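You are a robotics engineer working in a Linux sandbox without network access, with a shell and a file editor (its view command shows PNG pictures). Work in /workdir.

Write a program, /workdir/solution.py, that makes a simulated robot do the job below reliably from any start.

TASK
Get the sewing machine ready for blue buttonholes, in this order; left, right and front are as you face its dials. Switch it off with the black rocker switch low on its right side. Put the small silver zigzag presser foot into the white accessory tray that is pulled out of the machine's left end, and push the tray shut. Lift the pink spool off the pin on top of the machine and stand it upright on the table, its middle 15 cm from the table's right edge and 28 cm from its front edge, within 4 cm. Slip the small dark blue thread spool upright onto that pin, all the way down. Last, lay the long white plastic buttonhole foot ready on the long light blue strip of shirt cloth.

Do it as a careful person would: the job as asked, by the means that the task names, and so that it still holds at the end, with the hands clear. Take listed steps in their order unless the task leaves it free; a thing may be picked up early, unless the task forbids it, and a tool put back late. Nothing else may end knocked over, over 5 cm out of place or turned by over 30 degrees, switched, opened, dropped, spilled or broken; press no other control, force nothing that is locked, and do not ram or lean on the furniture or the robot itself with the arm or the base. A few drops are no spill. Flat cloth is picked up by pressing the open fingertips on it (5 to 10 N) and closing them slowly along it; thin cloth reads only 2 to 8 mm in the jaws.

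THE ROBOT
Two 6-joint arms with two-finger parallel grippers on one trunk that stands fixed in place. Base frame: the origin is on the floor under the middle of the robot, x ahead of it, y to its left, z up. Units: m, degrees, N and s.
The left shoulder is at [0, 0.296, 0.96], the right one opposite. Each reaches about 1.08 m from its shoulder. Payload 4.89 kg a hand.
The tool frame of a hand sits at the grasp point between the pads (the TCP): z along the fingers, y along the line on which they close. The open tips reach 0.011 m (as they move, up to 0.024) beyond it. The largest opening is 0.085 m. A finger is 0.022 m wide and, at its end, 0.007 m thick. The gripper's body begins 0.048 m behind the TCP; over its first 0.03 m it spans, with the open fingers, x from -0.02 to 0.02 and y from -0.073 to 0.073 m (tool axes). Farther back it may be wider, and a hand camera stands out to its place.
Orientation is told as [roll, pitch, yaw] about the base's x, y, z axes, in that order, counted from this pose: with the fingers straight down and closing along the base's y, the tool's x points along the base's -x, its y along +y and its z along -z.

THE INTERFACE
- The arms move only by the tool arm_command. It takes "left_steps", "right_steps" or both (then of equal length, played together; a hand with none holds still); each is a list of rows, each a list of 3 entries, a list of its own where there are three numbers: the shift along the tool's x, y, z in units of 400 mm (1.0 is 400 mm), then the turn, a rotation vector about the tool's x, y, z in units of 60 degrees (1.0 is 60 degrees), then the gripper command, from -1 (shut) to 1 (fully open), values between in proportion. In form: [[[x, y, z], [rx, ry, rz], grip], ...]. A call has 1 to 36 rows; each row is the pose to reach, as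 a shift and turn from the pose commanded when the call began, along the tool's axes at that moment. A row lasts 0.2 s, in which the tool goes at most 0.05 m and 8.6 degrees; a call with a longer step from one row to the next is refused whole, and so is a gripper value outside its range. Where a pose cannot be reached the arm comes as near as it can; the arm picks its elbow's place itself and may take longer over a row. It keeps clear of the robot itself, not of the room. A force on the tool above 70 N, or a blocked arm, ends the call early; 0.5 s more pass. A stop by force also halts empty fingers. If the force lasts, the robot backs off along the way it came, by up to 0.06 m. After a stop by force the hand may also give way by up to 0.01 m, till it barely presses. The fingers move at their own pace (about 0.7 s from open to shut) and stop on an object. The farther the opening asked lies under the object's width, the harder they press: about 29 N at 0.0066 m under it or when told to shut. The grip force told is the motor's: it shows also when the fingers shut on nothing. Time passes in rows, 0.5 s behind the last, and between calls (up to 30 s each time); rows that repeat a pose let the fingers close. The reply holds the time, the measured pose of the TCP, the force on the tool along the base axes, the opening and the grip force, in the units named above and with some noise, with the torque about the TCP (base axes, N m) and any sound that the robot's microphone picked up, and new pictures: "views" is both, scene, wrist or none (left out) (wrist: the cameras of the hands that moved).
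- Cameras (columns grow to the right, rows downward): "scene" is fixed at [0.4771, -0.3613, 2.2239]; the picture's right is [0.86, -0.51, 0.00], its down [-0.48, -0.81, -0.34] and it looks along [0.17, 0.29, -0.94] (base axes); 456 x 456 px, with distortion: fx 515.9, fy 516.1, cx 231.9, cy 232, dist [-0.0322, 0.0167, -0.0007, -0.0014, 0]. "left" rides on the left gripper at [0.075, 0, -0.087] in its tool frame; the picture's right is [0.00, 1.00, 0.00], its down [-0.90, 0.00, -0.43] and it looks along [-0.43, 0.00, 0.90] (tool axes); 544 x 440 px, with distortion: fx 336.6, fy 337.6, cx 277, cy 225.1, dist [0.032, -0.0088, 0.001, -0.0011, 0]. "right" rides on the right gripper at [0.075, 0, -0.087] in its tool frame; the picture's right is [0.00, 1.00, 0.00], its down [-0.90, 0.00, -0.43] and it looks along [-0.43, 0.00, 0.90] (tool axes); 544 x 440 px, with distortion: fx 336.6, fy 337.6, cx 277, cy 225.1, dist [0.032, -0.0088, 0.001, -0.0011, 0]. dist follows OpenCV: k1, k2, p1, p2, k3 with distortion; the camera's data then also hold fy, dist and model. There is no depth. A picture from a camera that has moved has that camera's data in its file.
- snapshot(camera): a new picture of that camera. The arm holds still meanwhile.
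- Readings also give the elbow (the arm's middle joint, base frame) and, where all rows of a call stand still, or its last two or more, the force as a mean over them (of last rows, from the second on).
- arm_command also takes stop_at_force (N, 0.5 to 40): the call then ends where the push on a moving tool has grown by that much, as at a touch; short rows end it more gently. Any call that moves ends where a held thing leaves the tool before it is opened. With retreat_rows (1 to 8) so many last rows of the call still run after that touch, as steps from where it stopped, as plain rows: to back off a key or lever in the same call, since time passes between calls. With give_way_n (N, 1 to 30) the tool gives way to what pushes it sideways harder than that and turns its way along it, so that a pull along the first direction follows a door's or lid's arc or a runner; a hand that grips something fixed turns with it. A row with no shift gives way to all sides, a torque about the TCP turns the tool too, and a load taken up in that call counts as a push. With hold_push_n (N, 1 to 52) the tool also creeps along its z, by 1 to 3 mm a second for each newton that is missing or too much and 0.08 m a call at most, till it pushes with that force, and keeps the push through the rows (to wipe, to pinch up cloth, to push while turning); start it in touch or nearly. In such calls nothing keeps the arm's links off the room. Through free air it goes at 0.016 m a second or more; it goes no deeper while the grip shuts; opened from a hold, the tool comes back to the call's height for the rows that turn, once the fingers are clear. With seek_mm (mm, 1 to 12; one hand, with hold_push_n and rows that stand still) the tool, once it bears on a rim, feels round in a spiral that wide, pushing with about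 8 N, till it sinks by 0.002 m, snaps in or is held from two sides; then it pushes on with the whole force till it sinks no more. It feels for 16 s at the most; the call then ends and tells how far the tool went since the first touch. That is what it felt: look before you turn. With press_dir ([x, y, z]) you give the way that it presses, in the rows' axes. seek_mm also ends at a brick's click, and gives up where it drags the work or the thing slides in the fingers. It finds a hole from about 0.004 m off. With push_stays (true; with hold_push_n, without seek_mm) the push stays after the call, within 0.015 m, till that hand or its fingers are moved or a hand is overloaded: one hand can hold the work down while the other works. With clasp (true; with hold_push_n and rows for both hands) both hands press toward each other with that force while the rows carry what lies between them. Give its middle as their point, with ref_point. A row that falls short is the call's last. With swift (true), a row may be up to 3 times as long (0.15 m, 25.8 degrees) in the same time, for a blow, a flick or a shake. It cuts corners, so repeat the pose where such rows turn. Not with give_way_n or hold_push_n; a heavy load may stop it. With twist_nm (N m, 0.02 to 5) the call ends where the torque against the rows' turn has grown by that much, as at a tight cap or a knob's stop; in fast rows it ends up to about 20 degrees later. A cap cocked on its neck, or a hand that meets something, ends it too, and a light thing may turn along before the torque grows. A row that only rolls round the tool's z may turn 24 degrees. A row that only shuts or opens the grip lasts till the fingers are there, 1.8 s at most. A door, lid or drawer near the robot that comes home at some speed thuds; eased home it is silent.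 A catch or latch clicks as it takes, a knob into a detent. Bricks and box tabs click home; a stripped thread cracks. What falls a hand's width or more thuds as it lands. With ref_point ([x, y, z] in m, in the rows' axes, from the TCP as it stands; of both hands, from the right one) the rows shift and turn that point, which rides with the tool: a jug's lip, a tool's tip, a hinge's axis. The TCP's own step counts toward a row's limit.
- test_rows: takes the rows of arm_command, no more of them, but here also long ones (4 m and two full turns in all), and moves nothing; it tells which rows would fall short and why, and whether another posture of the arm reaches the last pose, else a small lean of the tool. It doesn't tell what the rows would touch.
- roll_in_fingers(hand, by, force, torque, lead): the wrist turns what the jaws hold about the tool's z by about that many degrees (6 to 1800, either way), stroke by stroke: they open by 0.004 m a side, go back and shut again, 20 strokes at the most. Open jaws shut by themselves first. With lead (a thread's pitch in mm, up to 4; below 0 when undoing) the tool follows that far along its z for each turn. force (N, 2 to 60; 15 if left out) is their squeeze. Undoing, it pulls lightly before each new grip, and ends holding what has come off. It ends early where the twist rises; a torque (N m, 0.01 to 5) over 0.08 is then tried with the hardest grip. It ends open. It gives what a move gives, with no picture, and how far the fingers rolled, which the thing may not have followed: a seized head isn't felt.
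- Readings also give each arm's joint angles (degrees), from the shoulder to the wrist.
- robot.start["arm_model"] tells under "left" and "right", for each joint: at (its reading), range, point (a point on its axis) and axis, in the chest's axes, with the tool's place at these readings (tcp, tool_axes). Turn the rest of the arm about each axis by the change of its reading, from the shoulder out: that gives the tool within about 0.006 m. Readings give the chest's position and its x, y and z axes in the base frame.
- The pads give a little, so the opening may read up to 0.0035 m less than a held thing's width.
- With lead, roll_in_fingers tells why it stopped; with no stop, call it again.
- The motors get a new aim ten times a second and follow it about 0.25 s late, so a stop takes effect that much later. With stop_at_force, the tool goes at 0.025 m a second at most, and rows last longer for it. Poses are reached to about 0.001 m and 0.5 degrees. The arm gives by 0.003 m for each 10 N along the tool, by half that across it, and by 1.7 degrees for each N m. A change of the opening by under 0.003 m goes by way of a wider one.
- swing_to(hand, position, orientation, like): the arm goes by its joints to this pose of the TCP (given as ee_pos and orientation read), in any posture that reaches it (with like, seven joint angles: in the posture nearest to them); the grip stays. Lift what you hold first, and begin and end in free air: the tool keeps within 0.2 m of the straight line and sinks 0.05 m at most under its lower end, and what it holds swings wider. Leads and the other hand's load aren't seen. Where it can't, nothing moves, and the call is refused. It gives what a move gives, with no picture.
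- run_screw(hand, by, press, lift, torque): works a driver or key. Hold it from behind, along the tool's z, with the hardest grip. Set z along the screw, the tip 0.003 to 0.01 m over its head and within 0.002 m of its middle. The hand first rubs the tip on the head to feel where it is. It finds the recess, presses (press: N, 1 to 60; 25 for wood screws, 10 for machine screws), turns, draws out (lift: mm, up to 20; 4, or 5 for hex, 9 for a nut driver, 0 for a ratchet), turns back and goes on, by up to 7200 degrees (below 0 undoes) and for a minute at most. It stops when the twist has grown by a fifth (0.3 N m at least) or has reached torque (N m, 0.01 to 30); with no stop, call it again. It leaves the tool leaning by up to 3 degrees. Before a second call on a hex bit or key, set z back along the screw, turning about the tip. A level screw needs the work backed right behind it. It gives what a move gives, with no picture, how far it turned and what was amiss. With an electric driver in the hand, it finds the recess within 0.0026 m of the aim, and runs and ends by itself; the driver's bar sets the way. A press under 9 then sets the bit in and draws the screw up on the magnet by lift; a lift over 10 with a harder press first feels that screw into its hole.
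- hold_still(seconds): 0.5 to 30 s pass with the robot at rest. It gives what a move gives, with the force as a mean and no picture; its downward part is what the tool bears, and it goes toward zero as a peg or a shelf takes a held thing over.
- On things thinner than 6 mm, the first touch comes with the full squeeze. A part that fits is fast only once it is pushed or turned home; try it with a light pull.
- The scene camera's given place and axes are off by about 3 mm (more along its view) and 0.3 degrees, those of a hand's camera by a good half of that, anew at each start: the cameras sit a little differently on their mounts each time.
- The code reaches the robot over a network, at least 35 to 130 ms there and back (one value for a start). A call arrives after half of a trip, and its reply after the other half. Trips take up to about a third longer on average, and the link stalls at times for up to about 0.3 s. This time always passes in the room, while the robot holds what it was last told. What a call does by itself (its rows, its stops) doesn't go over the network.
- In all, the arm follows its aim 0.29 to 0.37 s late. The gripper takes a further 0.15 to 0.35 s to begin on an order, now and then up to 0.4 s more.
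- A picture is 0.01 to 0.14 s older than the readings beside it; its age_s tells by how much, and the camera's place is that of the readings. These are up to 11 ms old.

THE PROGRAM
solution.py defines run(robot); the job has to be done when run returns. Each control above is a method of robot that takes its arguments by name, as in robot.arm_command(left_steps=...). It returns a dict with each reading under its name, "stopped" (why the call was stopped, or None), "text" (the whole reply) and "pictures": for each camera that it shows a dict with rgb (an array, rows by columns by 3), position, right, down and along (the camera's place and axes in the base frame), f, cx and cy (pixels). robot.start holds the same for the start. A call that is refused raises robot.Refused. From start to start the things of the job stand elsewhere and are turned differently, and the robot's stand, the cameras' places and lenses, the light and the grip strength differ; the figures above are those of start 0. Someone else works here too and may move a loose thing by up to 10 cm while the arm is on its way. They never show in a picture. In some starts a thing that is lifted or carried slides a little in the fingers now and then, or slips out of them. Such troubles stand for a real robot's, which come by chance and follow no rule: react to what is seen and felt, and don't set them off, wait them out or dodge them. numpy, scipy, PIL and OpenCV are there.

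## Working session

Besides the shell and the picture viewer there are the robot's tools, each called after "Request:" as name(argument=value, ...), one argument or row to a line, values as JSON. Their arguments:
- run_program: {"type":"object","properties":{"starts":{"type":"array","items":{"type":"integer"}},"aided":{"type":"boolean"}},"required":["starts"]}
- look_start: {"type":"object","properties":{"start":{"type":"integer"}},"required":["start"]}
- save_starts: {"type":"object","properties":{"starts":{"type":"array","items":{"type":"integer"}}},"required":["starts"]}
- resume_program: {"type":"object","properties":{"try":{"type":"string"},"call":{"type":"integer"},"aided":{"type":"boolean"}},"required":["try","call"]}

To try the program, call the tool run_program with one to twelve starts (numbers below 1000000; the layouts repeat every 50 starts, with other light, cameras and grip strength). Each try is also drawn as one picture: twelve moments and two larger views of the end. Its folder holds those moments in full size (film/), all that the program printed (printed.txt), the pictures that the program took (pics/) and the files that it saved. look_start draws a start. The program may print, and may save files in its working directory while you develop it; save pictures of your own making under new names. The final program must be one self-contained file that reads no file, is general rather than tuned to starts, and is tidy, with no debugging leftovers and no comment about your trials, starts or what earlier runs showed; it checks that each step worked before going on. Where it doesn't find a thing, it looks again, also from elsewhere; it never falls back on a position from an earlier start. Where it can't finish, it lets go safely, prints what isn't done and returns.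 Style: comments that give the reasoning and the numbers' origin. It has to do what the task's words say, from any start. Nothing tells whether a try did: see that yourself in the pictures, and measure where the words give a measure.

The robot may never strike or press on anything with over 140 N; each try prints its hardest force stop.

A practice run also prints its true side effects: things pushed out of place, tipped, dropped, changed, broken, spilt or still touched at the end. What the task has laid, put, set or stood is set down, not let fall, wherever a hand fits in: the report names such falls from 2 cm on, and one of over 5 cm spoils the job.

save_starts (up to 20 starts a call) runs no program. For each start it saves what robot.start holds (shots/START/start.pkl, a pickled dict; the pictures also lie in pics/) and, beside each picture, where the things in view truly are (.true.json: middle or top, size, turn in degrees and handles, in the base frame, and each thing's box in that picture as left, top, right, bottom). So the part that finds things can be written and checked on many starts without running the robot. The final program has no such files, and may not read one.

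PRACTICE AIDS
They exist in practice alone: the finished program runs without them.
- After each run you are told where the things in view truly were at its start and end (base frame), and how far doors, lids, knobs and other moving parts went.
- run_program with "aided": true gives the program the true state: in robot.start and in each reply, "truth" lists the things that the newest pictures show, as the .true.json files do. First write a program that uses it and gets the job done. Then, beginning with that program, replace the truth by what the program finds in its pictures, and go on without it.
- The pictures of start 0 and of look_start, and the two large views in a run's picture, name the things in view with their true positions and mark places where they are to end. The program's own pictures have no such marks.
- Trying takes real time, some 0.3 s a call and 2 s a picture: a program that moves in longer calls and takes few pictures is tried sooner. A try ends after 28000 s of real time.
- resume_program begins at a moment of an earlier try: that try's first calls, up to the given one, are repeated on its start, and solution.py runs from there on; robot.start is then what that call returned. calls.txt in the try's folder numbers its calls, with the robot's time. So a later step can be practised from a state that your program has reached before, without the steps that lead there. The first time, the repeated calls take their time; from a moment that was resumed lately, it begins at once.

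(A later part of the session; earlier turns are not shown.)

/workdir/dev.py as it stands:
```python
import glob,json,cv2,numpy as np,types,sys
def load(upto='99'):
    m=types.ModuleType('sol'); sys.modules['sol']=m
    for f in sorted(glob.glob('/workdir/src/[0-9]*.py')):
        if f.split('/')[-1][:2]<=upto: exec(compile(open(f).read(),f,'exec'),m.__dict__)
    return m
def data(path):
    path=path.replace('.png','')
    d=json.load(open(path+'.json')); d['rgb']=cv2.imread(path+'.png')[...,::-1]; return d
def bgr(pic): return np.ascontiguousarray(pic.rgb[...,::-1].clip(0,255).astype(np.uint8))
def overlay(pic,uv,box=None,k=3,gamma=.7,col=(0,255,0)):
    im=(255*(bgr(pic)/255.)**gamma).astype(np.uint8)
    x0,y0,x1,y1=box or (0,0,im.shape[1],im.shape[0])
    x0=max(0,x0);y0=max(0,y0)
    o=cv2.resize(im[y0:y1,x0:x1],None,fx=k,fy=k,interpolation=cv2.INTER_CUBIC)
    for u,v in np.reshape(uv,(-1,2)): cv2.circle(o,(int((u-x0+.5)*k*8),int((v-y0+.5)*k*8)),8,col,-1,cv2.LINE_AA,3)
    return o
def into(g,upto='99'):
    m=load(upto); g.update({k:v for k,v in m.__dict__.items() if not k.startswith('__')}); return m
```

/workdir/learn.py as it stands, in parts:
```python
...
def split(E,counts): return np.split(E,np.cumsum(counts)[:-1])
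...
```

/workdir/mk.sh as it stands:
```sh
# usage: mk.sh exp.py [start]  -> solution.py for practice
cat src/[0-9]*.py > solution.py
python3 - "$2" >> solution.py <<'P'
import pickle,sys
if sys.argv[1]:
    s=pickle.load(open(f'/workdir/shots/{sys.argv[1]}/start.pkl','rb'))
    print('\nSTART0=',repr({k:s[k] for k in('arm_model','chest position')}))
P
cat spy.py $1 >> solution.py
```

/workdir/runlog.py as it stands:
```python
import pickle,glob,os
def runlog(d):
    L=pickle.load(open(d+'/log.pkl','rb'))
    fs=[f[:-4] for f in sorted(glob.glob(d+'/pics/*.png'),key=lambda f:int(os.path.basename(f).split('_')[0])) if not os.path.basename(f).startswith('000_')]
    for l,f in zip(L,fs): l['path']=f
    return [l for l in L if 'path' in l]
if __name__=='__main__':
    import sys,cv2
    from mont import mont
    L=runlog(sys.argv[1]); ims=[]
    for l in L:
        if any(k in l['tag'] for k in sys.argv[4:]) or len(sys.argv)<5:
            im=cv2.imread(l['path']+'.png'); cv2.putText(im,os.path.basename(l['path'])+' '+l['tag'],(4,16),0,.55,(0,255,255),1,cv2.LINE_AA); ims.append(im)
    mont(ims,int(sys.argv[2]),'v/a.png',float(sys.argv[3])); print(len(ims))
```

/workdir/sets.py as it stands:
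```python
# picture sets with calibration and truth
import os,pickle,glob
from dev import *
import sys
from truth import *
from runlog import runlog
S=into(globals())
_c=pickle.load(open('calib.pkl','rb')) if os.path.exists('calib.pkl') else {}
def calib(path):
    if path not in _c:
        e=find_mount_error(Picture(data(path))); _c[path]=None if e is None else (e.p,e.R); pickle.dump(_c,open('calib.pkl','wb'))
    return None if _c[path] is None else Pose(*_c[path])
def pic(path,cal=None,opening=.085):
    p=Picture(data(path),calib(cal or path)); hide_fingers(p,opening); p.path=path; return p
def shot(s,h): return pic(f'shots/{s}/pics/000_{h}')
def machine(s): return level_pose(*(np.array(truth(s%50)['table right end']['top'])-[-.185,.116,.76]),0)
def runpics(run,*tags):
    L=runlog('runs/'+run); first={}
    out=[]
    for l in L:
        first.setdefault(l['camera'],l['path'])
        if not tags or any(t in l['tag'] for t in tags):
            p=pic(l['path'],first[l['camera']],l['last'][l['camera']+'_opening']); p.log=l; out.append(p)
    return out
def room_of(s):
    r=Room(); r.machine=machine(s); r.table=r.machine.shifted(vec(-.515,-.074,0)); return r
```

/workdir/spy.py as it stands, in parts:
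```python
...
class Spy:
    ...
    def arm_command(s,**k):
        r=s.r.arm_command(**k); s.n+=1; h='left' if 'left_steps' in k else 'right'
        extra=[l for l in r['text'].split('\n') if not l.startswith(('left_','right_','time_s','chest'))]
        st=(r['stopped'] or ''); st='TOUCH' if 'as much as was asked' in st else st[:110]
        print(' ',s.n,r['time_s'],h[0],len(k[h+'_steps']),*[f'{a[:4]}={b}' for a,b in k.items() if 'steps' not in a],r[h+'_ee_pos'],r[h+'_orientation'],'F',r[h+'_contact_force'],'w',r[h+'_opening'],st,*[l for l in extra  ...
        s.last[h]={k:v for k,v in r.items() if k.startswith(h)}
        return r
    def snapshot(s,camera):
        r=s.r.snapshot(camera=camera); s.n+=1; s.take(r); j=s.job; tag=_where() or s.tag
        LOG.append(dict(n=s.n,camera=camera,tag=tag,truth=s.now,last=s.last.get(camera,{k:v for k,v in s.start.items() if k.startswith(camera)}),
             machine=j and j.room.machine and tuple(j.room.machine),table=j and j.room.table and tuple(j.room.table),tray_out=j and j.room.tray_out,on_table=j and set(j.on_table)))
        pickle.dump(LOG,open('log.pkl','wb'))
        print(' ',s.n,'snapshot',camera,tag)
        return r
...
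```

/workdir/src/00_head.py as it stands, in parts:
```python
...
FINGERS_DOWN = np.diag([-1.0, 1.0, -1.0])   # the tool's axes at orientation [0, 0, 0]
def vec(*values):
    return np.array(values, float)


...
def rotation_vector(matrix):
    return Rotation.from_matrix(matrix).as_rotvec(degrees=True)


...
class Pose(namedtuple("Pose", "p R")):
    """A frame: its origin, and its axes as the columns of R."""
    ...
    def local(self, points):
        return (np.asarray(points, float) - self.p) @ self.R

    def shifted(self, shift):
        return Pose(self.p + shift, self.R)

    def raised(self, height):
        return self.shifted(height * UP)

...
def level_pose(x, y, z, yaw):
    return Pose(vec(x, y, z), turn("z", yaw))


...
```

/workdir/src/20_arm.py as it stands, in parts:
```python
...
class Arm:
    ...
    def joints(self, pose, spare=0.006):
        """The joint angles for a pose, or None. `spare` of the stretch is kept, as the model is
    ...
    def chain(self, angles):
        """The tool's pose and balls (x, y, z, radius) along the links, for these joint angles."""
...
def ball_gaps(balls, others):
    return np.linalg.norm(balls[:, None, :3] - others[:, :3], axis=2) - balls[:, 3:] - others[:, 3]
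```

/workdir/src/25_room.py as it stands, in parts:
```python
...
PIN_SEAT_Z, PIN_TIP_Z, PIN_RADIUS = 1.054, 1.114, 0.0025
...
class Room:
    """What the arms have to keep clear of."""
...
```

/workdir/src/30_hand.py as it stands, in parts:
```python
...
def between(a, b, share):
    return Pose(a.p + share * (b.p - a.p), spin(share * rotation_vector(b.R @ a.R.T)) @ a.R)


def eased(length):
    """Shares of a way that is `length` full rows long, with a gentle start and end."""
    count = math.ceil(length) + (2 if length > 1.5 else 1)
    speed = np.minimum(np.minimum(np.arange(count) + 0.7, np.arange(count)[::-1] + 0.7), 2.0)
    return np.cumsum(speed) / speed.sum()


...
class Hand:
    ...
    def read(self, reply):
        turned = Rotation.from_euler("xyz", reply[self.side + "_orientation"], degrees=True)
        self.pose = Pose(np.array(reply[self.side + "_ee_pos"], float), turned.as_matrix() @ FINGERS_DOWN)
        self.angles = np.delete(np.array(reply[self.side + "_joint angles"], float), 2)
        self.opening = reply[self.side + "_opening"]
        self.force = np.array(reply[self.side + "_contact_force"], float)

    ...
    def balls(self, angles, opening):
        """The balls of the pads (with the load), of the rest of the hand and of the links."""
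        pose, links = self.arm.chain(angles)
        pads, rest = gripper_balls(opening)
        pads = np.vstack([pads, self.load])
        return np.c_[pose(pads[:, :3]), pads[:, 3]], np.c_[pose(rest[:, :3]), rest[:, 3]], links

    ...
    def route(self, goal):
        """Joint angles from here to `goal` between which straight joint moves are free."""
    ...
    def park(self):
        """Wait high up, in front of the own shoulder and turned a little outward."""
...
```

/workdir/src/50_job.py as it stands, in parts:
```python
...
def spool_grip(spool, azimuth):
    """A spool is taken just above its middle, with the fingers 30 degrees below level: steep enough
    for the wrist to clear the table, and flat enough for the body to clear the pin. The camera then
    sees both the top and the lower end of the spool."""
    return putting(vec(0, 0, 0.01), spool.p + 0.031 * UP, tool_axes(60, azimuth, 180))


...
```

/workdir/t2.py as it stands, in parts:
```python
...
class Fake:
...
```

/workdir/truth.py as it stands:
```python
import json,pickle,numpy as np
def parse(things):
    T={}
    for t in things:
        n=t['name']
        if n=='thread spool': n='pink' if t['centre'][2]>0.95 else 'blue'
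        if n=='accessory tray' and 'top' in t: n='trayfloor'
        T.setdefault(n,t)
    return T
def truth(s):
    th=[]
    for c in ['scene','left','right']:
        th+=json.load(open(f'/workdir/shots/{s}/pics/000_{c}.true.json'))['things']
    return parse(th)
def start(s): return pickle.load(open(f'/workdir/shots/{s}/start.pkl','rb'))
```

```bash
cd /workdir && cut -c1-190 runs/010_start0/printed.txt | head -125; grep find_table runs/010_*/printed.txt
```

```text
  1 2.9 l 8 [0.4488, 0.2788, 1.2805] [0.2, -34.8, -0.1] F [-0.3, 0.1, 0.3] w 0.0852  survey
  2 snapshot left survey
   = find_mount_error P[-0.0009, 0.0007, -0.0024] yaw 0.1 lean [0.1, 0.1] 0.3s
  3 6.0 r 8 [0.4495, -0.2394, 1.2806] [0.2, -35.1, 0.1] F [-0.5, 0.1, 0.8] w 0.0852  survey
  4 snapshot right survey
   = find_mount_error P[0.0008, 0.0009, -0.0014] yaw -0.1 lean [-0.1, -0.1] 0.4s
   = fit_machine P[1.0187, -0.1756, 0.0] yaw 0.4 lean [0.0, 0.0] 0.1s
  5 15.9 l 8 [0.4182, 0.4094, 1.2191] [-0.4, -0.4, -0.2] F [-0.3, 0.6, 0.2] w 0.0852  survey
  6 20.2 r 12 [0.7835, -0.152, 1.2101] [-0.3, -30.0, 0.1] F [0.1, -0.8, 0.0] w 0.0852  survey
  7 snapshot right survey
   = fit_machine P[1.0195, -0.1762, 0.0] yaw -0.0 lean [0.0, 0.0] 0.1s
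  8 25.9 r 16 [0.6678, -0.1506, 1.155] [0.1, -0.1, 90.0] F [0.8, -0.4, 0.2] w 0.0852  survey
  9 snapshot right survey
  10 34.6 r 30 [0.6807, -0.0691, 1.1122] [-0.1, 9.8, -105.2] F [0.3, -0.1, -0.3] w 0.0852  survey
  11 snapshot right survey
   = find_table P[0.5035, -0.2509, 0.0] yaw -0.0 lean [0.0, 0.0] 0.8s
   = note blue [ 0.811 -0.16 ] err [ 0.1 -0.9] | butt [ 0.757 -0.007] err [ 1.6 -2. ] -1 | clot [ 0.584 -0.035] err [ 1.6 -0.3] | zigz -? 4.2s
   = note blue [ 0.811 -0.159] err [0.1 0. ] | butt [ 0.757 -0.006] err [ 1.6 -1. ] -0 | clot [ 0.583 -0.035] err [1.4 0.4] | zigz -? 3.8s
  12 53.2 r 28 [0.9259, -0.3202, 0.8782] [0.2, -45.2, 49.9] F [0.4, -0.2, 0.0] w 0.0852  switch_off
  13 snapshot right switch_off
   = find_rocker ([0.9752, -0.2527, 0.8134], True) 0.0s
  14 55.2 r 1 [0.9259, -0.3201, 0.878] [0.2, -45.2, 49.8] F [0.6, 0.1, 0.7] w 0.0001  switch_off
  15 56.8 r 4 [0.9657, -0.2879, 0.8179] [-0.3, -45.1, 50.3] F [0.3, 0.3, 0.2] w 0.0001  switch_off
  16 61.6 r 20 stop=8 [0.9635, -0.2743, 0.8243] [-0.1, -44.6, 49.7] F [0.4, -2.8, 0.0] w 0.0001 TOUCH switch_off
  17 62.8 r 2 [0.9645, -0.295, 0.8219] [0.1, -45.1, 50.1] F [-0.2, 0.5, -0.1] w 0.0001  switch_off
  18 64.3 r 4 [0.9283, -0.3205, 0.8764] [0.0, -45.1, 50.1] F [-0.1, 0.2, -0.5] w 0.0001  switch_off
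  19 66.0 r 1 [0.9284, -0.3205, 0.8767] [0.0, -45.1, 50.1] F [-0.4, -0.5, 0.4] w 0.085  switch_off
  20 snapshot right switch_off
   = find_rocker ([0.9753, -0.2527, 0.8138], True) 0.0s
Trouble: the switch has not rocked over.
  21 68.5 r 2 [0.9266, -0.3195, 0.8775] [0.0, -45.1, 50.1] F [0.3, -0.8, 0.0] w 0.085  switch_off
  22 snapshot right switch_off
   = find_rocker ([0.9748, -0.2527, 0.8139], True) 0.0s
  23 70.5 r 1 [0.9262, -0.3202, 0.8772] [0.0, -45.1, 50.1] F [0.4, -0.4, 0.3] w 0.0001  switch_off
  24 72.0 r 4 [0.962, -0.29, 0.824] [0.1, -45.0, 49.6] F [-0.1, 0.3, 0.7] w 0.0001  switch_off
  25 77.0 r 22 stop=8 [0.9644, -0.273, 0.8206] [0.0, -44.9, 50.0] F [0.4, -3.1, 0.4] w 0.0001 TOUCH heard: click switch_off
  26 78.2 r 2 [0.9631, -0.2946, 0.8228] [0.0, -45.1, 50.1] F [0.2, 0.2, 0.6] w 0.0001  switch_off
  27 79.7 r 4 [0.9273, -0.3213, 0.8785] [0.0, -45.1, 50.0] F [0.4, -1.4, -0.1] w 0.0001  switch_off
  28 81.4 r 1 [0.927, -0.321, 0.8788] [0.1, -45.1, 49.7] F [0.5, 0.0, 0.1] w 0.0852  switch_off
  29 snapshot right switch_off
   = find_rocker ([0.9731, -0.2527, 0.8126], False) 0.0s
  30 87.4 r 19 [0.4177, -0.4108, 1.2194] [-0.1, -0.2, 0.2] F [-0.5, 0.3, 0.8] w 0.0852  stow_zigzag_foot
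  31 94.3 l 22 [0.9651, 0.182, 0.9286] [-0.1, 19.8, 135.1] F [0.3, -0.5, -0.5] w 0.0852  look_at_tray
  32 snapshot left stow_zigzag_foot/look_at_tray
   = find_tray [0.0002, 0.0983] 0.2s
  33 99.9 l 13 [0.8263, 0.1103, 0.9508] [0.0, 20.0, 59.8] F [0.2, 0.1, -0.3] w 0.0852  find
  34 snapshot left stow_zigzag_foot/take_foot/find
   = note blue -? | butt [ 0.756 -0.007] err [ 0.6 -2. ] -0 | clot -? | zigz -? 3.9s
  35 109.1 l 15 [0.817, 0.0788, 0.8546] [0.0, 0.0, -27.0] F [-1.0, 0.5, 0.1] w 0.0852  take_foot
  36 snapshot left stow_zigzag_foot/take_foot
   = note blue -? | butt [ 0.756 -0.005] err [ 0.6 -0. ] -1 | clot -? | zigz -? 4.3s
  37 115.3 l 1 [0.8169, 0.0789, 0.8545] [0.1, 0.0, -27.0] F [-0.6, 0.8, -0.5] w 0.0306  take_foot
  38 116.6 l 3 [0.816, 0.0808, 0.7992] [0.1, 0.0, -27.0] F [1.0, -0.3, 0.5] w 0.0306  take_foot
  39 117.7 l 2 [0.8166, 0.08, 0.7978] [0.1, 0.0, -27.0] F [-0.5, -0.3, -1.0] w 0.0306  take_foot
  40 120.8 l 15 stop=2.5 [0.817, 0.0795, 0.7835] [-0.4, 0.1, -27.0] F [0.5, 0.0, 0.6] w 0.0306 TOUCH take_foot
  41 123.0 l 1 [0.8164, 0.0794, 0.7842] [-0.4, 0.1, -27.0] F [-0.2, -0.1, 2.6] w 0.0161  take_foot
  42 124.4 l 1 [0.8165, 0.0793, 0.7843] [-0.5, 0.1, -27.0] F [-0.4, 0.6, 3.3] w 0.0161  take_foot
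  43 125.9 l 4 [0.818, 0.0792, 0.8531] [-0.5, 0.1, -27.0] F [0.8, -0.1, -0.2] w 0.0161  stow_zigzag_foot
  44 131.6 l 16 [0.9784, 0.1255, 0.8893] [0.0, -18.1, -0.1] F [0.6, 0.4, 0.0] w 0.0161  stow_zigzag_foot
  45 132.8 l 2 [0.9811, 0.1243, 0.8888] [0.0, -18.1, -0.1] F [0.5, 0.1, 0.3] w 0.0161  stow_zigzag_foot
  46 133.9 l 2 [0.98, 0.1261, 0.8901] [0.0, -18.1, 0.0] F [-0.4, 0.7, 0.0] w 0.0161  stow_zigzag_foot
  47 135.0 l 2 [0.9801, 0.1246, 0.8884] [0.0, -18.0, -0.1] F [-0.6, 0.0, -0.7] w 0.0161  stow_zigzag_foot
  48 142.2 l 36 stop=3 [0.9801, 0.1245, 0.8292] [0.1, -18.0, -0.1] F [-0.5, -1.2, -0.3] w 0.0161 TOUCH stow_zigzag_foot
  49 143.3 l 2 [0.9802, 0.1248, 0.8295] [0.0, -18.1, 0.0] F [0.1, -1.1, 0.1] w 0.0161  stow_zigzag_foot
  50 144.6 l 1 [0.9799, 0.1236, 0.8311] [0.2, -18.1, 0.0] F [0.2, -2.6, 2.4] w 0.0211  stow_zigzag_foot
  51 146.0 l 3 [0.9818, 0.1279, 0.8877] [0.0, -18.1, 0.0] F [-0.1, 0.9, -1.0] w 0.0219  stow_zigzag_foot
  52 154.4 l 28 [0.963, 0.1798, 0.929] [0.3, 19.4, 135.3] F [-0.1, 0.2, -0.6] w 0.0219  stow_zigzag_foot
  53 156.2 l 1 [0.963, 0.1799, 0.9288] [0.1, 19.7, 135.3] F [0.9, -0.4, 1.2] w 0.0853  stow_zigzag_foot
  54 snapshot left stow_zigzag_foot
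   = bin_change 0.0009965 0.0s
  55 158.2 l 1 [0.963, 0.1799, 0.9289] [0.1, 19.7, 135.3] F [-0.3, 0.5, -0.7] w 0.0  shut_tray
  56 168.0 l 34 [0.9889, 0.2597, 0.8812] [-0.5, -44.9, -79.9] F [0.2, -0.4, -0.4] w 0.0  shut_tray
  57 169.6 l 4 [0.9882, 0.2589, 0.8193] [0.4, -44.8, -80.2] F [0.0, 0.4, -1.1] w 0.0  shut_tray
  58 177.1 l 34 stop=15 [0.9887, 0.131, 0.8186] [-0.1, -44.7, -79.5] F [0.7, 14.8, 0.0] w 0.0  heard: click shut_tray
  59 178.4 l 3 [0.9897, 0.1726, 0.8186] [0.1, -45.4, -80.6] F [-1.1, 0.1, 0.0] w 0.0  shut_tray
  60 180.2 l 1 [0.9896, 0.1724, 0.8186] [0.1, -45.3, -80.6] F [-0.2, 0.1, -0.2] w 0.0853  look_at_tray
  61 189.2 l 32 [0.9571, 0.1531, 0.9299] [0.2, 20.3, 120.1] F [-0.2, -0.7, -0.6] w 0.0853  look_at_tray
  62 snapshot left shut_tray/look_at_tray
   = find_tray [-0.0002, -0.0018] 0.1s
  63 195.7 l 21 [0.4189, 0.4086, 1.2178] [0.1, -0.2, -0.1] F [-0.1, -0.1, 0.4] w 0.0853  pin_grip
  64 203.3 r 26 [0.9909, -0.1946, 1.163] [-0.1, 59.9, -145.0] F [-0.1, -0.1, -0.1] w 0.0852  spool_on_pin
  65 snapshot right stand_pink_spool/spool_on_pin
  66 205.4 r 1 [0.9909, -0.1948, 1.1631] [-0.1, 60.0, -144.9] F [0.4, -0.5, 0.2] w 0.0551  grip_spool
  67 206.6 r 2 [1.0136, -0.1807, 1.1348] [-0.1, 59.8, -145.4] F [-0.8, -0.6, -0.3] w 0.0551  grip_spool
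  68 209.1 r 9 stop=2.5 [1.0122, -0.1819, 1.0911] [-0.1, 59.9, -144.9] F [-0.4, -0.8, -0.2] w 0.0551  grip_spool
  69 snapshot right stand_pink_spool/grip_spool
  70 210.5 r 2 [1.0134, -0.1815, 1.0894] [-0.1, 59.9, -144.9] F [0.1, -0.6, 0.7] w 0.0551  grip_spool
  71 212.0 r 1 [1.0135, -0.1815, 1.0893] [-0.1, 59.9, -144.9] F [-0.2, 0.6, -0.2] w 0.0287  grip_spool
  72 215.6 r 14 stop=10 [1.013, -0.1829, 1.1554] [-0.1, 59.9, -144.9] F [0.0, -1.5, -0.1] w 0.0287  stand_pink_spool
  73 230.0 r 36 [0.776, -0.1316, 1.0026] [-40.8, -6.0, 48.0] F [0.0, 0.9, -0.1] w 0.0287  stand_spool
  74 234.3 r 18 [0.778, -0.0785, 0.8672] [0.3, 59.9, 130.2] F [0.0, 0.3, -0.6] w 0.0287  stand_spool
  75 snapshot right stand_pink_spool/stand_spool/measure_held
   = fit_held_spool P[0.7835, -0.0853, 0.8332] yaw -85.1 lean [0.2, 0.2] 0.7s
  76 236.6 r 4 [0.7776, -0.0788, 0.8052] [-0.5, 59.6, 129.8] F [0.2, 1.2, -0.5] w 0.0287  stand_spool
  77 239.2 r 16 stop=2.5 [0.7773, -0.0773, 0.7946] [-0.9, 60.1, 129.0] F [0.3, -0.2, 0.6] w 0.0287 TOUCH stand_spool
  78 240.5 r 1 [0.778, -0.0778, 0.7947] [-0.9, 60.1, 129.0] F [0.5, -0.6, 0.1] w 0.0558  stand_spool
  79 242.0 r 4 [0.7616, -0.0569, 0.8692] [-0.9, 60.1, 129.0] F [0.6, 0.6, -0.2] w 0.0558  stand_spool
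  80 243.6 r 1 [0.7643, -0.0571, 0.8617] [-3.5, 62.2, 125.8] F [16.0, 8.8, -37.3] w 0.0829  stand_spool
  81 snapshot right stand_pink_spool/stand_spool
   = note blue [ 0.812 -0.161] err [ 0.5 -2.4] | butt -? | clot -? | pink [ 0.784 -0.085] err [ 1.2 -1.1] 4.9s
  82 258.5 r 36 [0.8584, -0.0819, 0.8032] [-75.5, 57.8, 42.1] F [8.2, -13.6, 1.3] w 0.0811  right hand out of reach, approached as far as the arm can: row 1 (row 1: joint 5 at its end (1 is 
Stopped: row 1 steps farther than a row can; nothing moved. Not done: slipping the blue spool onto the pin; laying the buttonhole foot on the strip.
  83 264.5 r 23 [0.4264, -0.4005, 1.2291] [-0.9, 1.3, 0.6] F [0.9, 0.3, -0.3] w 0.0851  heard: click, click, click 
Traceback (most recent call last):
  File "solution.py", line 1765, in run
    def run(robot): _run(Spy(robot))
                    ~~~~^^^^^^^^^^^^
  File "solution.py", line 1698, in run
    job.right.park()
    ~~~~~~~~~~~~~~^^
  File "solution.py", line 691, in park
    self.travel(self.arm.chain(angles)[0])
    ~~~~~~~~~~~^^^^^^^^^^^^^^^^^^^^^^^^^^^
  File "solution.py", line 665, in travel
    self.free_move([self.arm.chain(j)[0] for j in np.column_stack([np.interp(at, rows, c) for c in fine.T])])
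    ~~~~~~~~~~~~~~^^^^^^^^^^^^^^^^^^^^^^^^^^^^^^^^^^^^^^^^^^^^^^^^^^^^^^^^^^^^^^^^^^^^^^^^^^^^^^^^^^^^^^^^^^^
  File "solution.py", line 586, in free_move
    raise Trouble(f"the {self.side} arm fell short")
<run_path>.Trouble: the right arm fell short
runs/010_start0/printed.txt:   = find_table P[0.5035, -0.2509, 0.0] yaw -0.0 lean [0.0, 0.0] 0.8s
runs/010_start1/printed.txt:   = find_table P[0.1832, -0.0975, 0.0] yaw 0.1 lean [0.0, 0.0] 0.8s
runs/010_start42/printed.txt:   = find_table P[0.1842, -0.1521, 0.0] yaw 0.7 lean [0.0, 0.0] 0.7s
```

View /workdir/runs/010_start0/film.png

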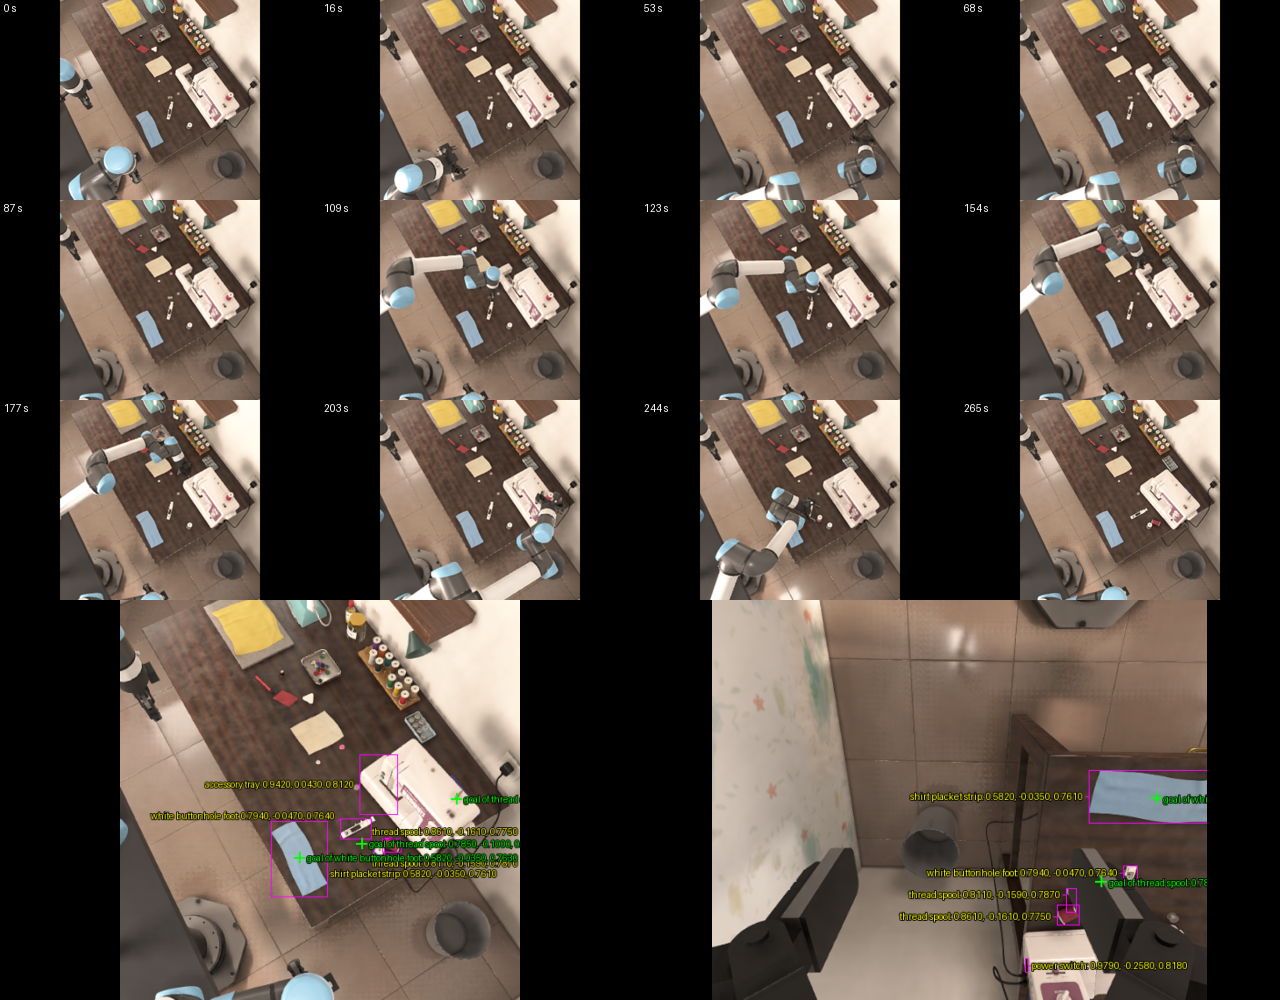

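```bash
cd /workdir && cat > t8.py <<'E'
from sets import *
from t2 import Fake
L=runlog('runs/010_start0')
st=start(0); print(st['arm_model']['right']['range'])
room=room_of(0); A,R=Hand(Fake(st),'left',room),Hand(Fake(st),'right',room); A.other,R.other=R,A
for l in L:
    if l['camera']=='right' and 'pink' in l['tag']:
        a=l['last']; j=np.delete(np.array(a['right_joint angles']),2)
        pose=Pose(np.array(a['right_ee_pos']),Rotation.from_euler('xyz',a['right_orientation'],degrees=True).as_matrix()@FINGERS_DOWN)
        print(l['n'],j,R.arm.joints(pose),a['right_wrist_torque'])
        pads,rest,links=R.balls(j,.085)
        print(ball_gaps(np.vstack([pads,rest]),links).min(0).round(3))
E
python3 t8.py; python3 runlog.py runs/010_start1 3 1 survey; cp v/a.png v/b.png; python3 runlog.py runs/010_start0 2 1 stand_spool
```

```text
[[-170.0, 170.0], [-95.0, 112.0], [0.0, 0.0], [2.0, 164.0], [-66.0, 273.0], [-170.0, 170.0], [-175.0, 175.0]]
65 [ -2.2  46.3  51.1 151.3  58.3 159.1] [ -2.20941531  46.28946512  51.04130506 151.24007601  58.36054795
 159.13140489] [-0.09, 0.03, 0.02]
[ 0.771  0.68   0.593  0.511  0.439  0.485  0.412  0.34   0.273  0.21
  0.158  0.18   0.138  0.102  0.075  0.085  0.068  0.053  0.047  0.07
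  0.03  -0.01  -0.05 ]
69 [ -1.2  52.6  50.2 157.   59.1 159.7] [ -1.23472655  52.58897414  50.19659883 157.00681042  59.06877862
 159.73206601] [0.01, 0.0, -0.01]
[ 0.779  0.686  0.597  0.514  0.437  0.484  0.411  0.34   0.272  0.21
  0.157  0.179  0.137  0.101  0.075  0.085  0.068  0.053  0.047  0.07
  0.03  -0.01  -0.05 ]
75 [  30.7   55.6   71.8  142.6  148.6 -107.9] [  30.6815999    55.56123422   71.85167641  142.78765237  148.6598574
 -108.01961588] [0.0, 0.02, 0.02]
[ 0.662  0.585  0.516  0.461  0.416  0.411  0.334  0.256  0.177  0.099
  0.022  0.025  0.037  0.051  0.081  0.093  0.069  0.053  0.047  0.07
  0.03  -0.01  -0.05 ]
81 [  32.9   56.8   71.   140.4  151.5 -102.5] [  32.95844875   56.7955123    70.99492907  140.4711437   151.50022879
 -102.5175039 ] [-1.06, -2.83, -1.17]
[ 0.662  0.584  0.515  0.458  0.414  0.402  0.325  0.249  0.174  0.096
  0.019  0.021  0.034  0.05   0.081  0.093  0.069  0.053  0.047  0.07
  0.03  -0.01  -0.05 ]
5
2
```

View /workdir/v/b.png

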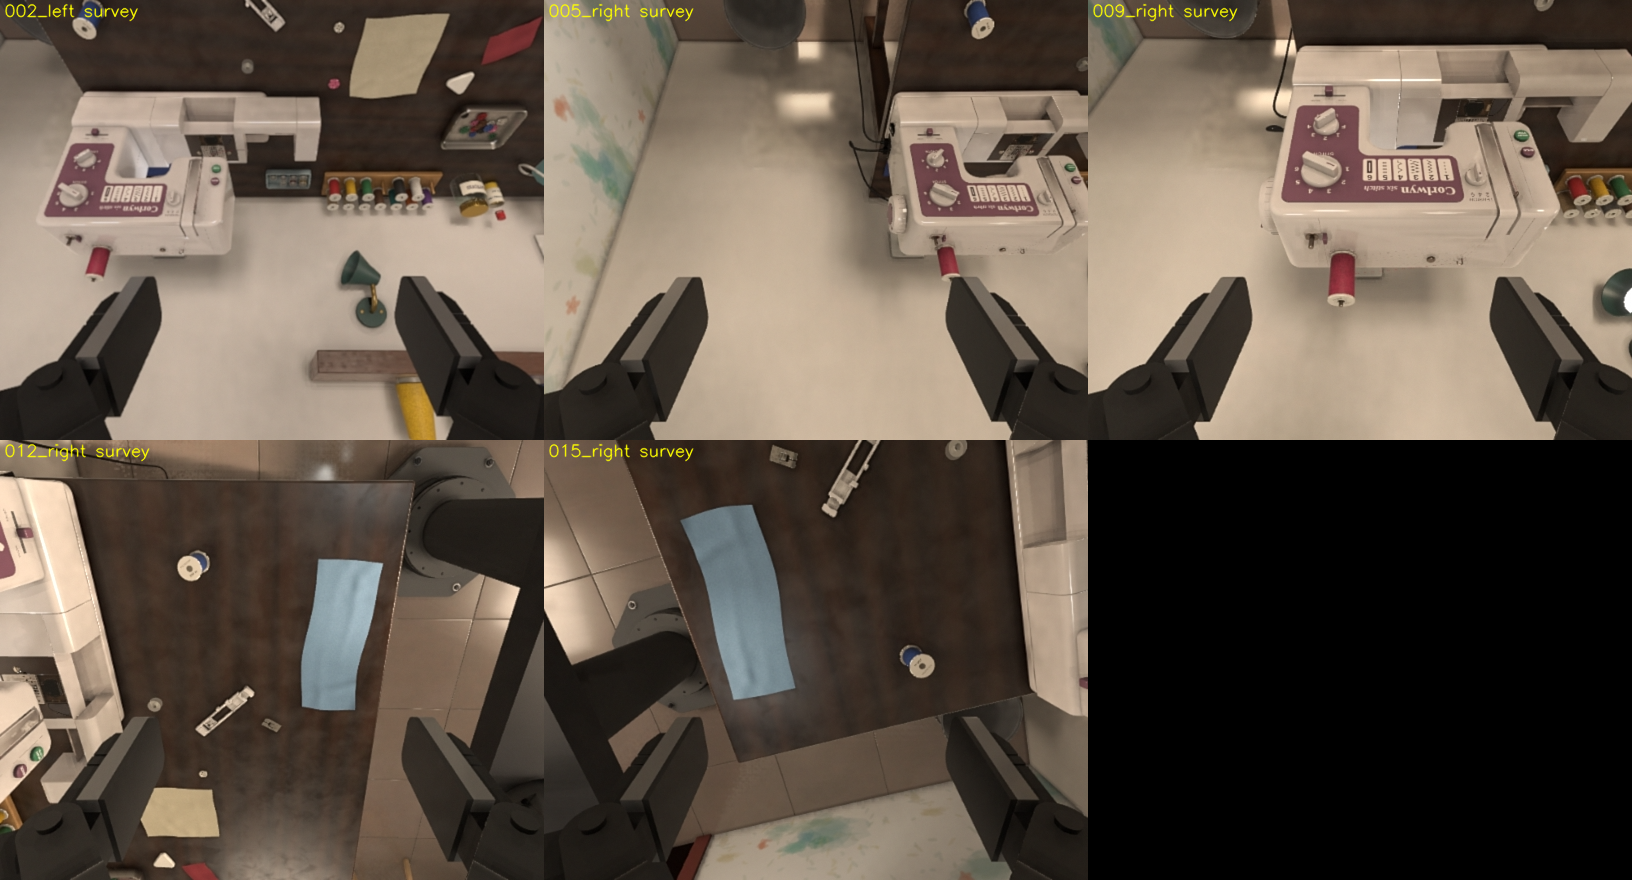

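View /workdir/v/a.png

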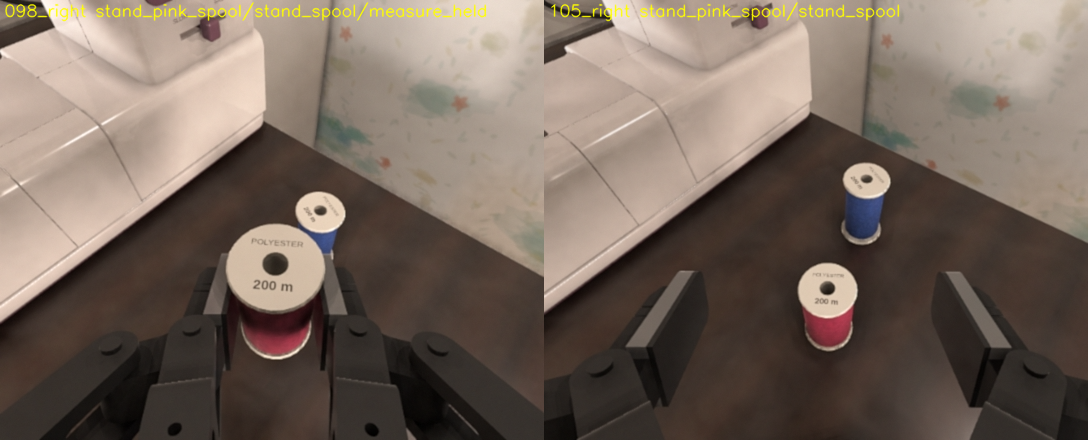

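```bash
cd /workdir && cat > e5.py <<'E'
def run(robot):
    raw=robot; robot=Spy(robot); room=Room()
    L,R=Hand(robot,'left',room),Hand(robot,'right',room); L.other,R.other=R,L
    M=room.machine=level_pose(1.02,-.176,0,0)
    L.park(); h=R
    g=spool_grip(M.raised(PIN_SEAT_Z),35).raised(.07).shifted(vec(0,0,0))
    aim=h.pose
    def rows(poses): return [[(aim.local(p.p)/.4).tolist(),(rotation_vector(aim.R.T@p.R)/60).tolist(),1.] for p in poses]
    def go(target,n,rest=0,**k):
        nonlocal aim
        r=raw.arm_command(right_steps=rows([between(aim,target,s) for s in n]+[target]*rest),**k); aim=target; out=[]
        for i in range(3):
            h.read(r); out.append(((h.pose.p-aim.p)*1000).round(1).tolist()+[round(float(np.linalg.norm(rotation_vector(h.pose.R@aim.R.T))),2)])
            if i<2: r=raw.hold_still(seconds=.5)
        print(len(n),k,*out,flush=True)
    t=raw.test_rows(right_steps=[[[0,0,.1],[0,0,0],1.]]); print(t.keys(),t['text'])
    t=raw.test_rows(right_steps=[[[0,0,.1],[0,0,0],1.],[[-3,0,0],[0,0,0],1.]]); print({k:v for k,v in t.items() if k!='text'},t['text'])
    print(raw.snapshot(camera='right').keys())
    way=h.route(g); J=np.vstack([np.linspace(a,b,15) for a,b in zip(way,way[1:])])
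    for part in (J[:25],J[25:]):
        P=[h.arm.chain(j)[0] for j in part]; raw.arm_command(right_steps=rows(P)); aim=P[-1]
    go(g,[1]); go(g,[1])
    for k in range(3):
        go(g.shifted(vec(-.05,-.03,.04)),eased(2)); go(g,eased(2))
    for k in range(4):
        go(g.shifted(vec(.001,0,0)),[.5,1]); go(g,[.5,1])
    print('tiny')
    for k in range(3):
        go(g.shifted(vec(.0003,0,0)),[1]); go(g,[1])
    print('down')
    for k in range(3):
        for z in(.005,.01,.02): go(g.raised(-z).shifted(vec(0,0,.02)),np.linspace(.2,1,5),stop_at_force=5)
    print('none')
    for k in range(3): go(aim,[1,1])
E
bash mk.sh e5.py
```

```text
(no output)
```

Request:
run_program(
  starts=[0],
  aided=true,
)

```text
start 0: the program crashed; ended at 5 s after 5 calls; force stops 0; side effects: none; picture: runs/011_start0/film.png
truly, at the start (base frame, m): power switch middle [0.974, -0.249, 0.818], turned to 12.0 degrees (shut -12.0, open 12.0); zigzag presser foot middle [0.812, 0.082, 0.763], turned 63.0 degrees; accessory tray middle [0.971, 0.153, 0.812], slid to 0.1 (shut 0.0, open 0.1); thread spool middle [1.02, -0.176, 1.081], turned -59.0 degrees; table right end top [0.835, -0.06, 0.76], turned -90.0 degrees; thread spool middle [0.811, -0.159, 0.787], turned 156.0 degrees; spool pin top [1.02, -0.176, 1.054], turned -90.0 degrees; white buttonhole foot middle [0.755, -0.005, 0.764], turned -44.0 degrees; shirt placket strip middle [0.582, -0.035, 0.761]
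truly, at the end (base frame, m): power switch middle [0.974, -0.249, 0.818], turned to 12.0 degrees (shut -12.0, open 12.0); zigzag presser foot middle [0.812, 0.082, 0.763], turned 63.0 degrees; accessory tray middle [0.971, 0.153, 0.812], slid to 0.1 (shut 0.0, open 0.1); thread spool middle [1.02, -0.176, 1.081], turned -59.0 degrees; table right end top [0.835, -0.06, 0.76], turned -90.0 degrees; thread spool middle [0.811, -0.159, 0.787], turned 156.0 degrees; spool pin top [1.02, -0.176, 1.054], turned -90.0 degrees; white buttonhole foot middle [0.755, -0.005, 0.764], turned -44.0 degrees; shirt placket strip middle [0.582, -0.035, 0.761]
truly, parts that move: power switch turns from -12 (shut) to 12 (open) degrees: 12 at the start, 12 to 12 on the way, 12 at the end; accessory tray slides from 0 (shut) to 100 (open) mm: 100 at the start, 100 to 100 on the way, 100 at the end
ht hand would fall short': 'row 2 (row 2: joint 3 at its end (1 is at the shoulder); short by 0.848 m and 0.0 degrees; no clear posture reaches the last pose from here)', 'truth': [{'name': 'power switch', 'centre': [0.974, -0.249, 0.818], 'handles': [[0.974, -0.253, 0.819]], 'moves': 'turns', 'axis': [-1.0, 0.0, 0.0], 'pivot': [0.974, -0.247, 0.818], 'now': 12.0, 'shut_open': [-12.0, 12.0]}, {'name': 'zigzag presser foot', 'centre': [0.812, 0.082, 0.763], 'size': [0.016, 0.031, 0.006], 'yaw': 63.0, 'tilt': 0, 'foot_top_z': [0.76, 0.766]}, {'name': 'accessory tray', 'centre': [0.971, 0.153, 0.812], 'handles': [[0.987, 0.209, 0.827]], 'moves': 'slides', 'axis': [0.0, 1.0, 0.0], 'now': 0.1, 'shut_open': [0.0, 0.1]}, {'name': 'thread spool', 'centre': [1.02, -0.176, 1.081], 'size': [0.029, 0.029, 0.054], 'yaw': -59.0, 'tilt': 0, 'foot_top_z': [1.054, 1.108]}, {'name': 'table right end', 'top':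 [0.835, -0.06, 0.76], 'size': [0.34, 0.16], 'yaw': -90.0}, {'name': 'thread spool', 'centre': [0.811, -0.159, 0.787], 'size': [0.029, 0.029, 0.054], 'yaw': 156.0, 'tilt': 0, 'foot_top_z': [0.76, 0.814]}, {'name': 'spool pin', 'top': [1.02, -0.176, 1.054], 'size': [0.034, 0.034], 'yaw': -90.0}, {'name': 'white buttonhole foot', 'centre': [0.755, -0.005, 0.764], 'size': [0.024, 0.107, 0.009], 'yaw': -44.0, 'tilt': 0, 'foot_top_z': [0.76, 0.769]}, {'name': 'shirt placket strip', 'centre': [0.582, -0.035, 0.761], 'corners': [[0.631, 0.08, 0.762], [0.542, 0.085, 0.763], [0.527, -0.152, 0.76], [0.617, -0.158, 0.76]], 'top_z': 0.763}], 'pictures': {}} right hand would fall short: row 2 (row 2: joint 3 at its end (1 is at the shoulder); short by 0.848 m and 0.0 degrees; no clear posture reaches the last pose from here)
dict_keys(['stopped', 'text', 'taken', 'truth', 'pictures'])
Traceback (most recent call last):
  File "solution.py", line 1786, in run
    P=[h.arm.chain(j)[0] for j in part]; raw.arm_command(right_steps=rows(P)); aim=P[-1]
                                         ~~~~~~~~~~~~~~~^^^^^^^^^^^^^^^^^^^^^
Refused: row 17 steps farther than a row can; nothing moved
```

```bash
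cd /workdir && python3 - <<'E'
s=open('e5.py').read()
s=s.replace("J=np.vstack([np.linspace(a,b,15) for a,b in zip(way,way[1:])])","J=np.vstack([np.linspace(a,b,int(np.abs(b-a).max()/3)+2) for a,b in zip(way,way[1:])])").replace("for part in (J[:25],J[25:]):","for part in [J[i:i+36] for i in range(0,len(J),36)]:")
s='\n'.join(l for l in s.split('\n') if 'test_rows' not in l and 'keys()' not in l)
open('e5.py','w').write(s)
E
bash mk.sh e5.py; head -c 600 runs/011_start0/printed.txt
```

```text
  1 3.8 l 10 [0.4198, 0.4053, 1.2179] [-0.1, 0.0, 0.0] F [0.4, -1.0, 0.4] w 0.0852  
dict_keys(['stopped', 'text', 'every row is in reach', 'truth', 'pictures']) every row is in reach
{'stopped': None, 'right hand would fall short': 'row 2 (row 2: joint 3 at its end (1 is at the shoulder); short by 0.848 m and 0.0 degrees; no clear posture reaches the last pose from here)', 'truth': [{'name': 'power switch', 'centre': [0.974, -0.249, 0.818], 'handles': [[0.974, -0.253, 0.819]], 'moves': 'turns', 'axis': [-1.0, 0.0, 0.0], 'pivot': [0.974, -0.247, 0.818], 'now': 12.0, 'shut_open': [-12.0, 12.0]}
```

Request:
run_program(
  starts=[0],
  aided=true,
)

```text
start 0: the program ran to its end; ended at 135 s after 105 calls; force stops 0; side effects: none; picture: runs/012_start0/film.png
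truly, at the start (base frame, m): power switch middle [0.974, -0.249, 0.818], turned to 12.0 degrees (shut -12.0, open 12.0); zigzag presser foot middle [0.812, 0.082, 0.763], turned 63.0 degrees; accessory tray middle [0.971, 0.153, 0.812], slid to 0.1 (shut 0.0, open 0.1); thread spool middle [1.02, -0.176, 1.081], turned -59.0 degrees; table right end top [0.835, -0.06, 0.76], turned -90.0 degrees; thread spool middle [0.811, -0.159, 0.787], turned 156.0 degrees; spool pin top [1.02, -0.176, 1.054], turned -90.0 degrees; white buttonhole foot middle [0.755, -0.005, 0.764], turned -44.0 degrees; shirt placket strip middle [0.582, -0.035, 0.761]
truly, at the end (base frame, m): zigzag presser foot middle [0.812, 0.082, 0.763], turned 63.0 degrees; accessory tray middle [0.971, 0.153, 0.812], slid to 0.1 (shut 0.0, open 0.1); thread spool middle [1.02, -0.176, 1.081], turned -59.0 degrees; table right end top [0.835, -0.06, 0.76], turned -90.0 degrees; thread spool middle [0.811, -0.159, 0.787], turned 156.0 degrees; white buttonhole foot middle [0.755, -0.005, 0.764], turned -44.0 degrees; shirt placket strip middle [0.582, -0.035, 0.761]; bobbin winder middle [0.976, -0.199, 1.056], slid to 0.0 (shut 0.0, open 0.01); stitch dial middle [0.931, -0.196, 1.0], turned to -60.0 degrees (shut -100.0, open 100.0); hand wheel middle [0.997, -0.259, 0.998], turned to 0.0 degrees (shut 0.0, open 360.0); thread tension dial middle [0.934, -0.037, 1.008], turned to -0.0 degrees (shut -50.0, open 50.0); thread take-up lever middle [0.952, -0.002, 1.025], turned to 0.0 degrees (shut 0.0, open 48.0); stitch length dial middle [0.931, -0.196, 0.928], turned to 45.0 degrees (shut -90.0, open 90.0); presser foot lever middle [0.975, -0.077, 0.939], turned to 0.8 degrees (shut 0.0,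 open 55.0); sewing machine middle [0.992, -0.071, 0.937], turned -90.0 degrees; bobbin cover middle [0.973, -0.001, 0.847], turned -90.0 degrees
truly, parts that move: power switch turns from -12 (shut) to 12 (open) degrees: 12 at the start, 12 to 12 on the way, 12 at the end; accessory tray slides from 0 (shut) to 100 (open) mm: 100 at the start, 100 to 100 on the way, 100 at the end; winder spindle turns from 0 (shut) to 360 (open) degrees: -0 at the start, -0 to -0 on the way, -0 at the end; bobbin winder slides from 0 (shut) to 10 (open) mm: 0 at the start, 0 to 0 on the way, 0 at the end; stitch dial turns from -100 (shut) to 100 (open) degrees: -60 at the start, -60 to -60 on the way, -60 at the end; thread tension dial turns from -50 (shut) to 50 (open) degrees: -0 at the start, -0 to -0 on the way, -0 at the end; hand wheel turns from 0 (shut) to 360 (open) degrees: 0 at the start, 0 to 0 on the way, 0 at the end; stitch length dial turns from -90 (shut) to 90 (open) degrees: 45 at the start, 45 to 45 on the way, 45 at the end
-0.1, 0.8, 0.16]
4 {} [0.4, -0.0, -0.5, 0.24] [0.4, 0.1, -0.5, 0.16] [0.4, 0.1, -0.5, 0.16]
4 {} [0.4, 0.5, -1.8, 0.16] [0.4, 0.5, -2.2, 0.16] [0.4, 0.5, -2.3, 0.16]
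4 {} [0.9, -0.7, -1.8, 0.24] [0.9, -0.8, -1.6, 0.16] [0.9, -0.7, -1.7, 0.16]
4 {} [1.5, -0.3, -1.2, 0.11] [1.6, -0.4, -1.4, 0.16] [1.6, -0.4, -1.4, 0.16]
2 {} [2.1, -0.3, -1.5, 0.11] [2.0, -0.4, -1.3, 0.16] [2.1, -0.4, -1.4, 0.16]
2 {} [0.4, 0.1, -0.5, 0.16] [0.4, 0.1, -0.5, 0.16] [0.4, 0.1, -0.5, 0.16]
2 {} [-0.6, 0.1, -0.5, 0.16] [-0.6, 0.1, -0.5, 0.16] [-0.6, 0.1, -0.5, 0.16]
2 {} [-1.1, -0.5, -1.7, 0.11] [-1.1, -0.4, -1.4, 0.16] [-1.0, -0.5, -1.4, 0.16]
2 {} [-1.0, -0.9, -0.4, 0.16] [-1.0, -0.8, -0.4, 0.16] [-1.0, -0.9, -0.4, 0.16]
2 {} [-0.0, -0.9, -0.4, 0.16] [-0.0, -0.8, -0.4, 0.11] [-0.0, -0.9, -0.4, 0.16]
2 {} [-0.5, -0.2, -0.3, 0.16] [-0.5, -0.2, -0.3, 0.16] [-0.5, -0.2, -0.3, 0.16]
2 {} [0.5, -0.2, -0.3, 0.16] [0.5, -0.2, -0.3, 0.16] [0.5, -0.2, -0.3, 0.16]
tiny
1 {} [0.2, -0.2, -0.3, 0.16] [0.2, -0.2, -0.3, 0.16] [0.2, -0.2, -0.3, 0.16]
1 {} [0.5, -0.2, -0.3, 0.16] [0.5, -0.2, -0.3, 0.16] [0.5, -0.2, -0.3, 0.16]
1 {} [0.2, -0.1, 0.5, 0.16] [0.2, -0.1, 0.5, 0.16] [0.2, -0.1, 0.5, 0.16]
1 {} [0.6, -0.1, -0.3, 0.16] [0.6, -0.1, -0.4, 0.16] [0.6, -0.1, -0.4, 0.16]
1 {} [0.3, -0.1, -0.4, 0.16] [0.3, -0.1, -0.4, 0.16] [0.3, -0.1, -0.4, 0.16]
1 {} [0.6, -0.1, -0.4, 0.16] [0.6, -0.1, -0.4, 0.16] [0.6, -0.1, -0.4, 0.16]
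down
5 {'stop_at_force': 5} [0.1, -0.2, -0.7, 0.16] [0.1, -0.2, -0.7, 0.16] [0.1, -0.2, -0.7, 0.16]
5 {'stop_at_force': 5} [0.8, -0.7, 0.1, 0.11] [0.7, -0.5, 0.3, 0.16] [0.7, -0.6, 0.2, 0.16]
5 {'stop_at_force': 5} [0.1, -0.1, 0.4, 0.16] [0.1, -0.1, 0.4, 0.16] [0.1, -0.1, 0.4, 0.16]
5 {'stop_at_force': 5} [-0.2, -0.3, -0.8, 0.16] [-0.2, -0.3, -0.9, 0.16] [-0.2, -0.3, -0.9, 0.16]
5 {'stop_at_force': 5} [0.7, -0.6, 0.2, 0.16] [0.8, -0.6, 0.1, 0.11] [0.8, -0.6, 0.1, 0.16]
5 {'stop_at_force': 5} [0.7, -0.8, 0.1, 0.16] [0.7, -0.8, 0.0, 0.16] [0.7, -0.8, 0.0, 0.16]
5 {'stop_at_force': 5} [-0.0, -0.5, -0.8, 0.16] [-0.1, -0.5, -0.9, 0.16] [-0.1, -0.5, -0.9, 0.16]
5 {'stop_at_force': 5} [-0.0, -1.7, -0.3, 0.11] [0.1, -1.6, -0.3, 0.11] [0.1, -1.6, -0.3, 0.16]
5 {'stop_at_force': 5} [-0.5, -0.1, 0.6, 0.16] [-0.5, -0.1, 0.6, 0.16] [-0.5, -0.1, 0.7, 0.16]
none
2 {} [-0.5, -0.1, 0.7, 0.16] [-0.5, -0.1, 0.7, 0.16] [-0.5, -0.1, 0.7, 0.16]
2 {} [-0.5, -0.1, 0.7, 0.16] [-0.5, -0.1, 0.7, 0.16] [-0.5, -0.1, 0.7, 0.16]
2 {} [-0.5, -0.1, 0.6, 0.16] [-0.5, -0.1, 0.7, 0.16] [-0.5, -0.1, 0.7, 0.16]
```

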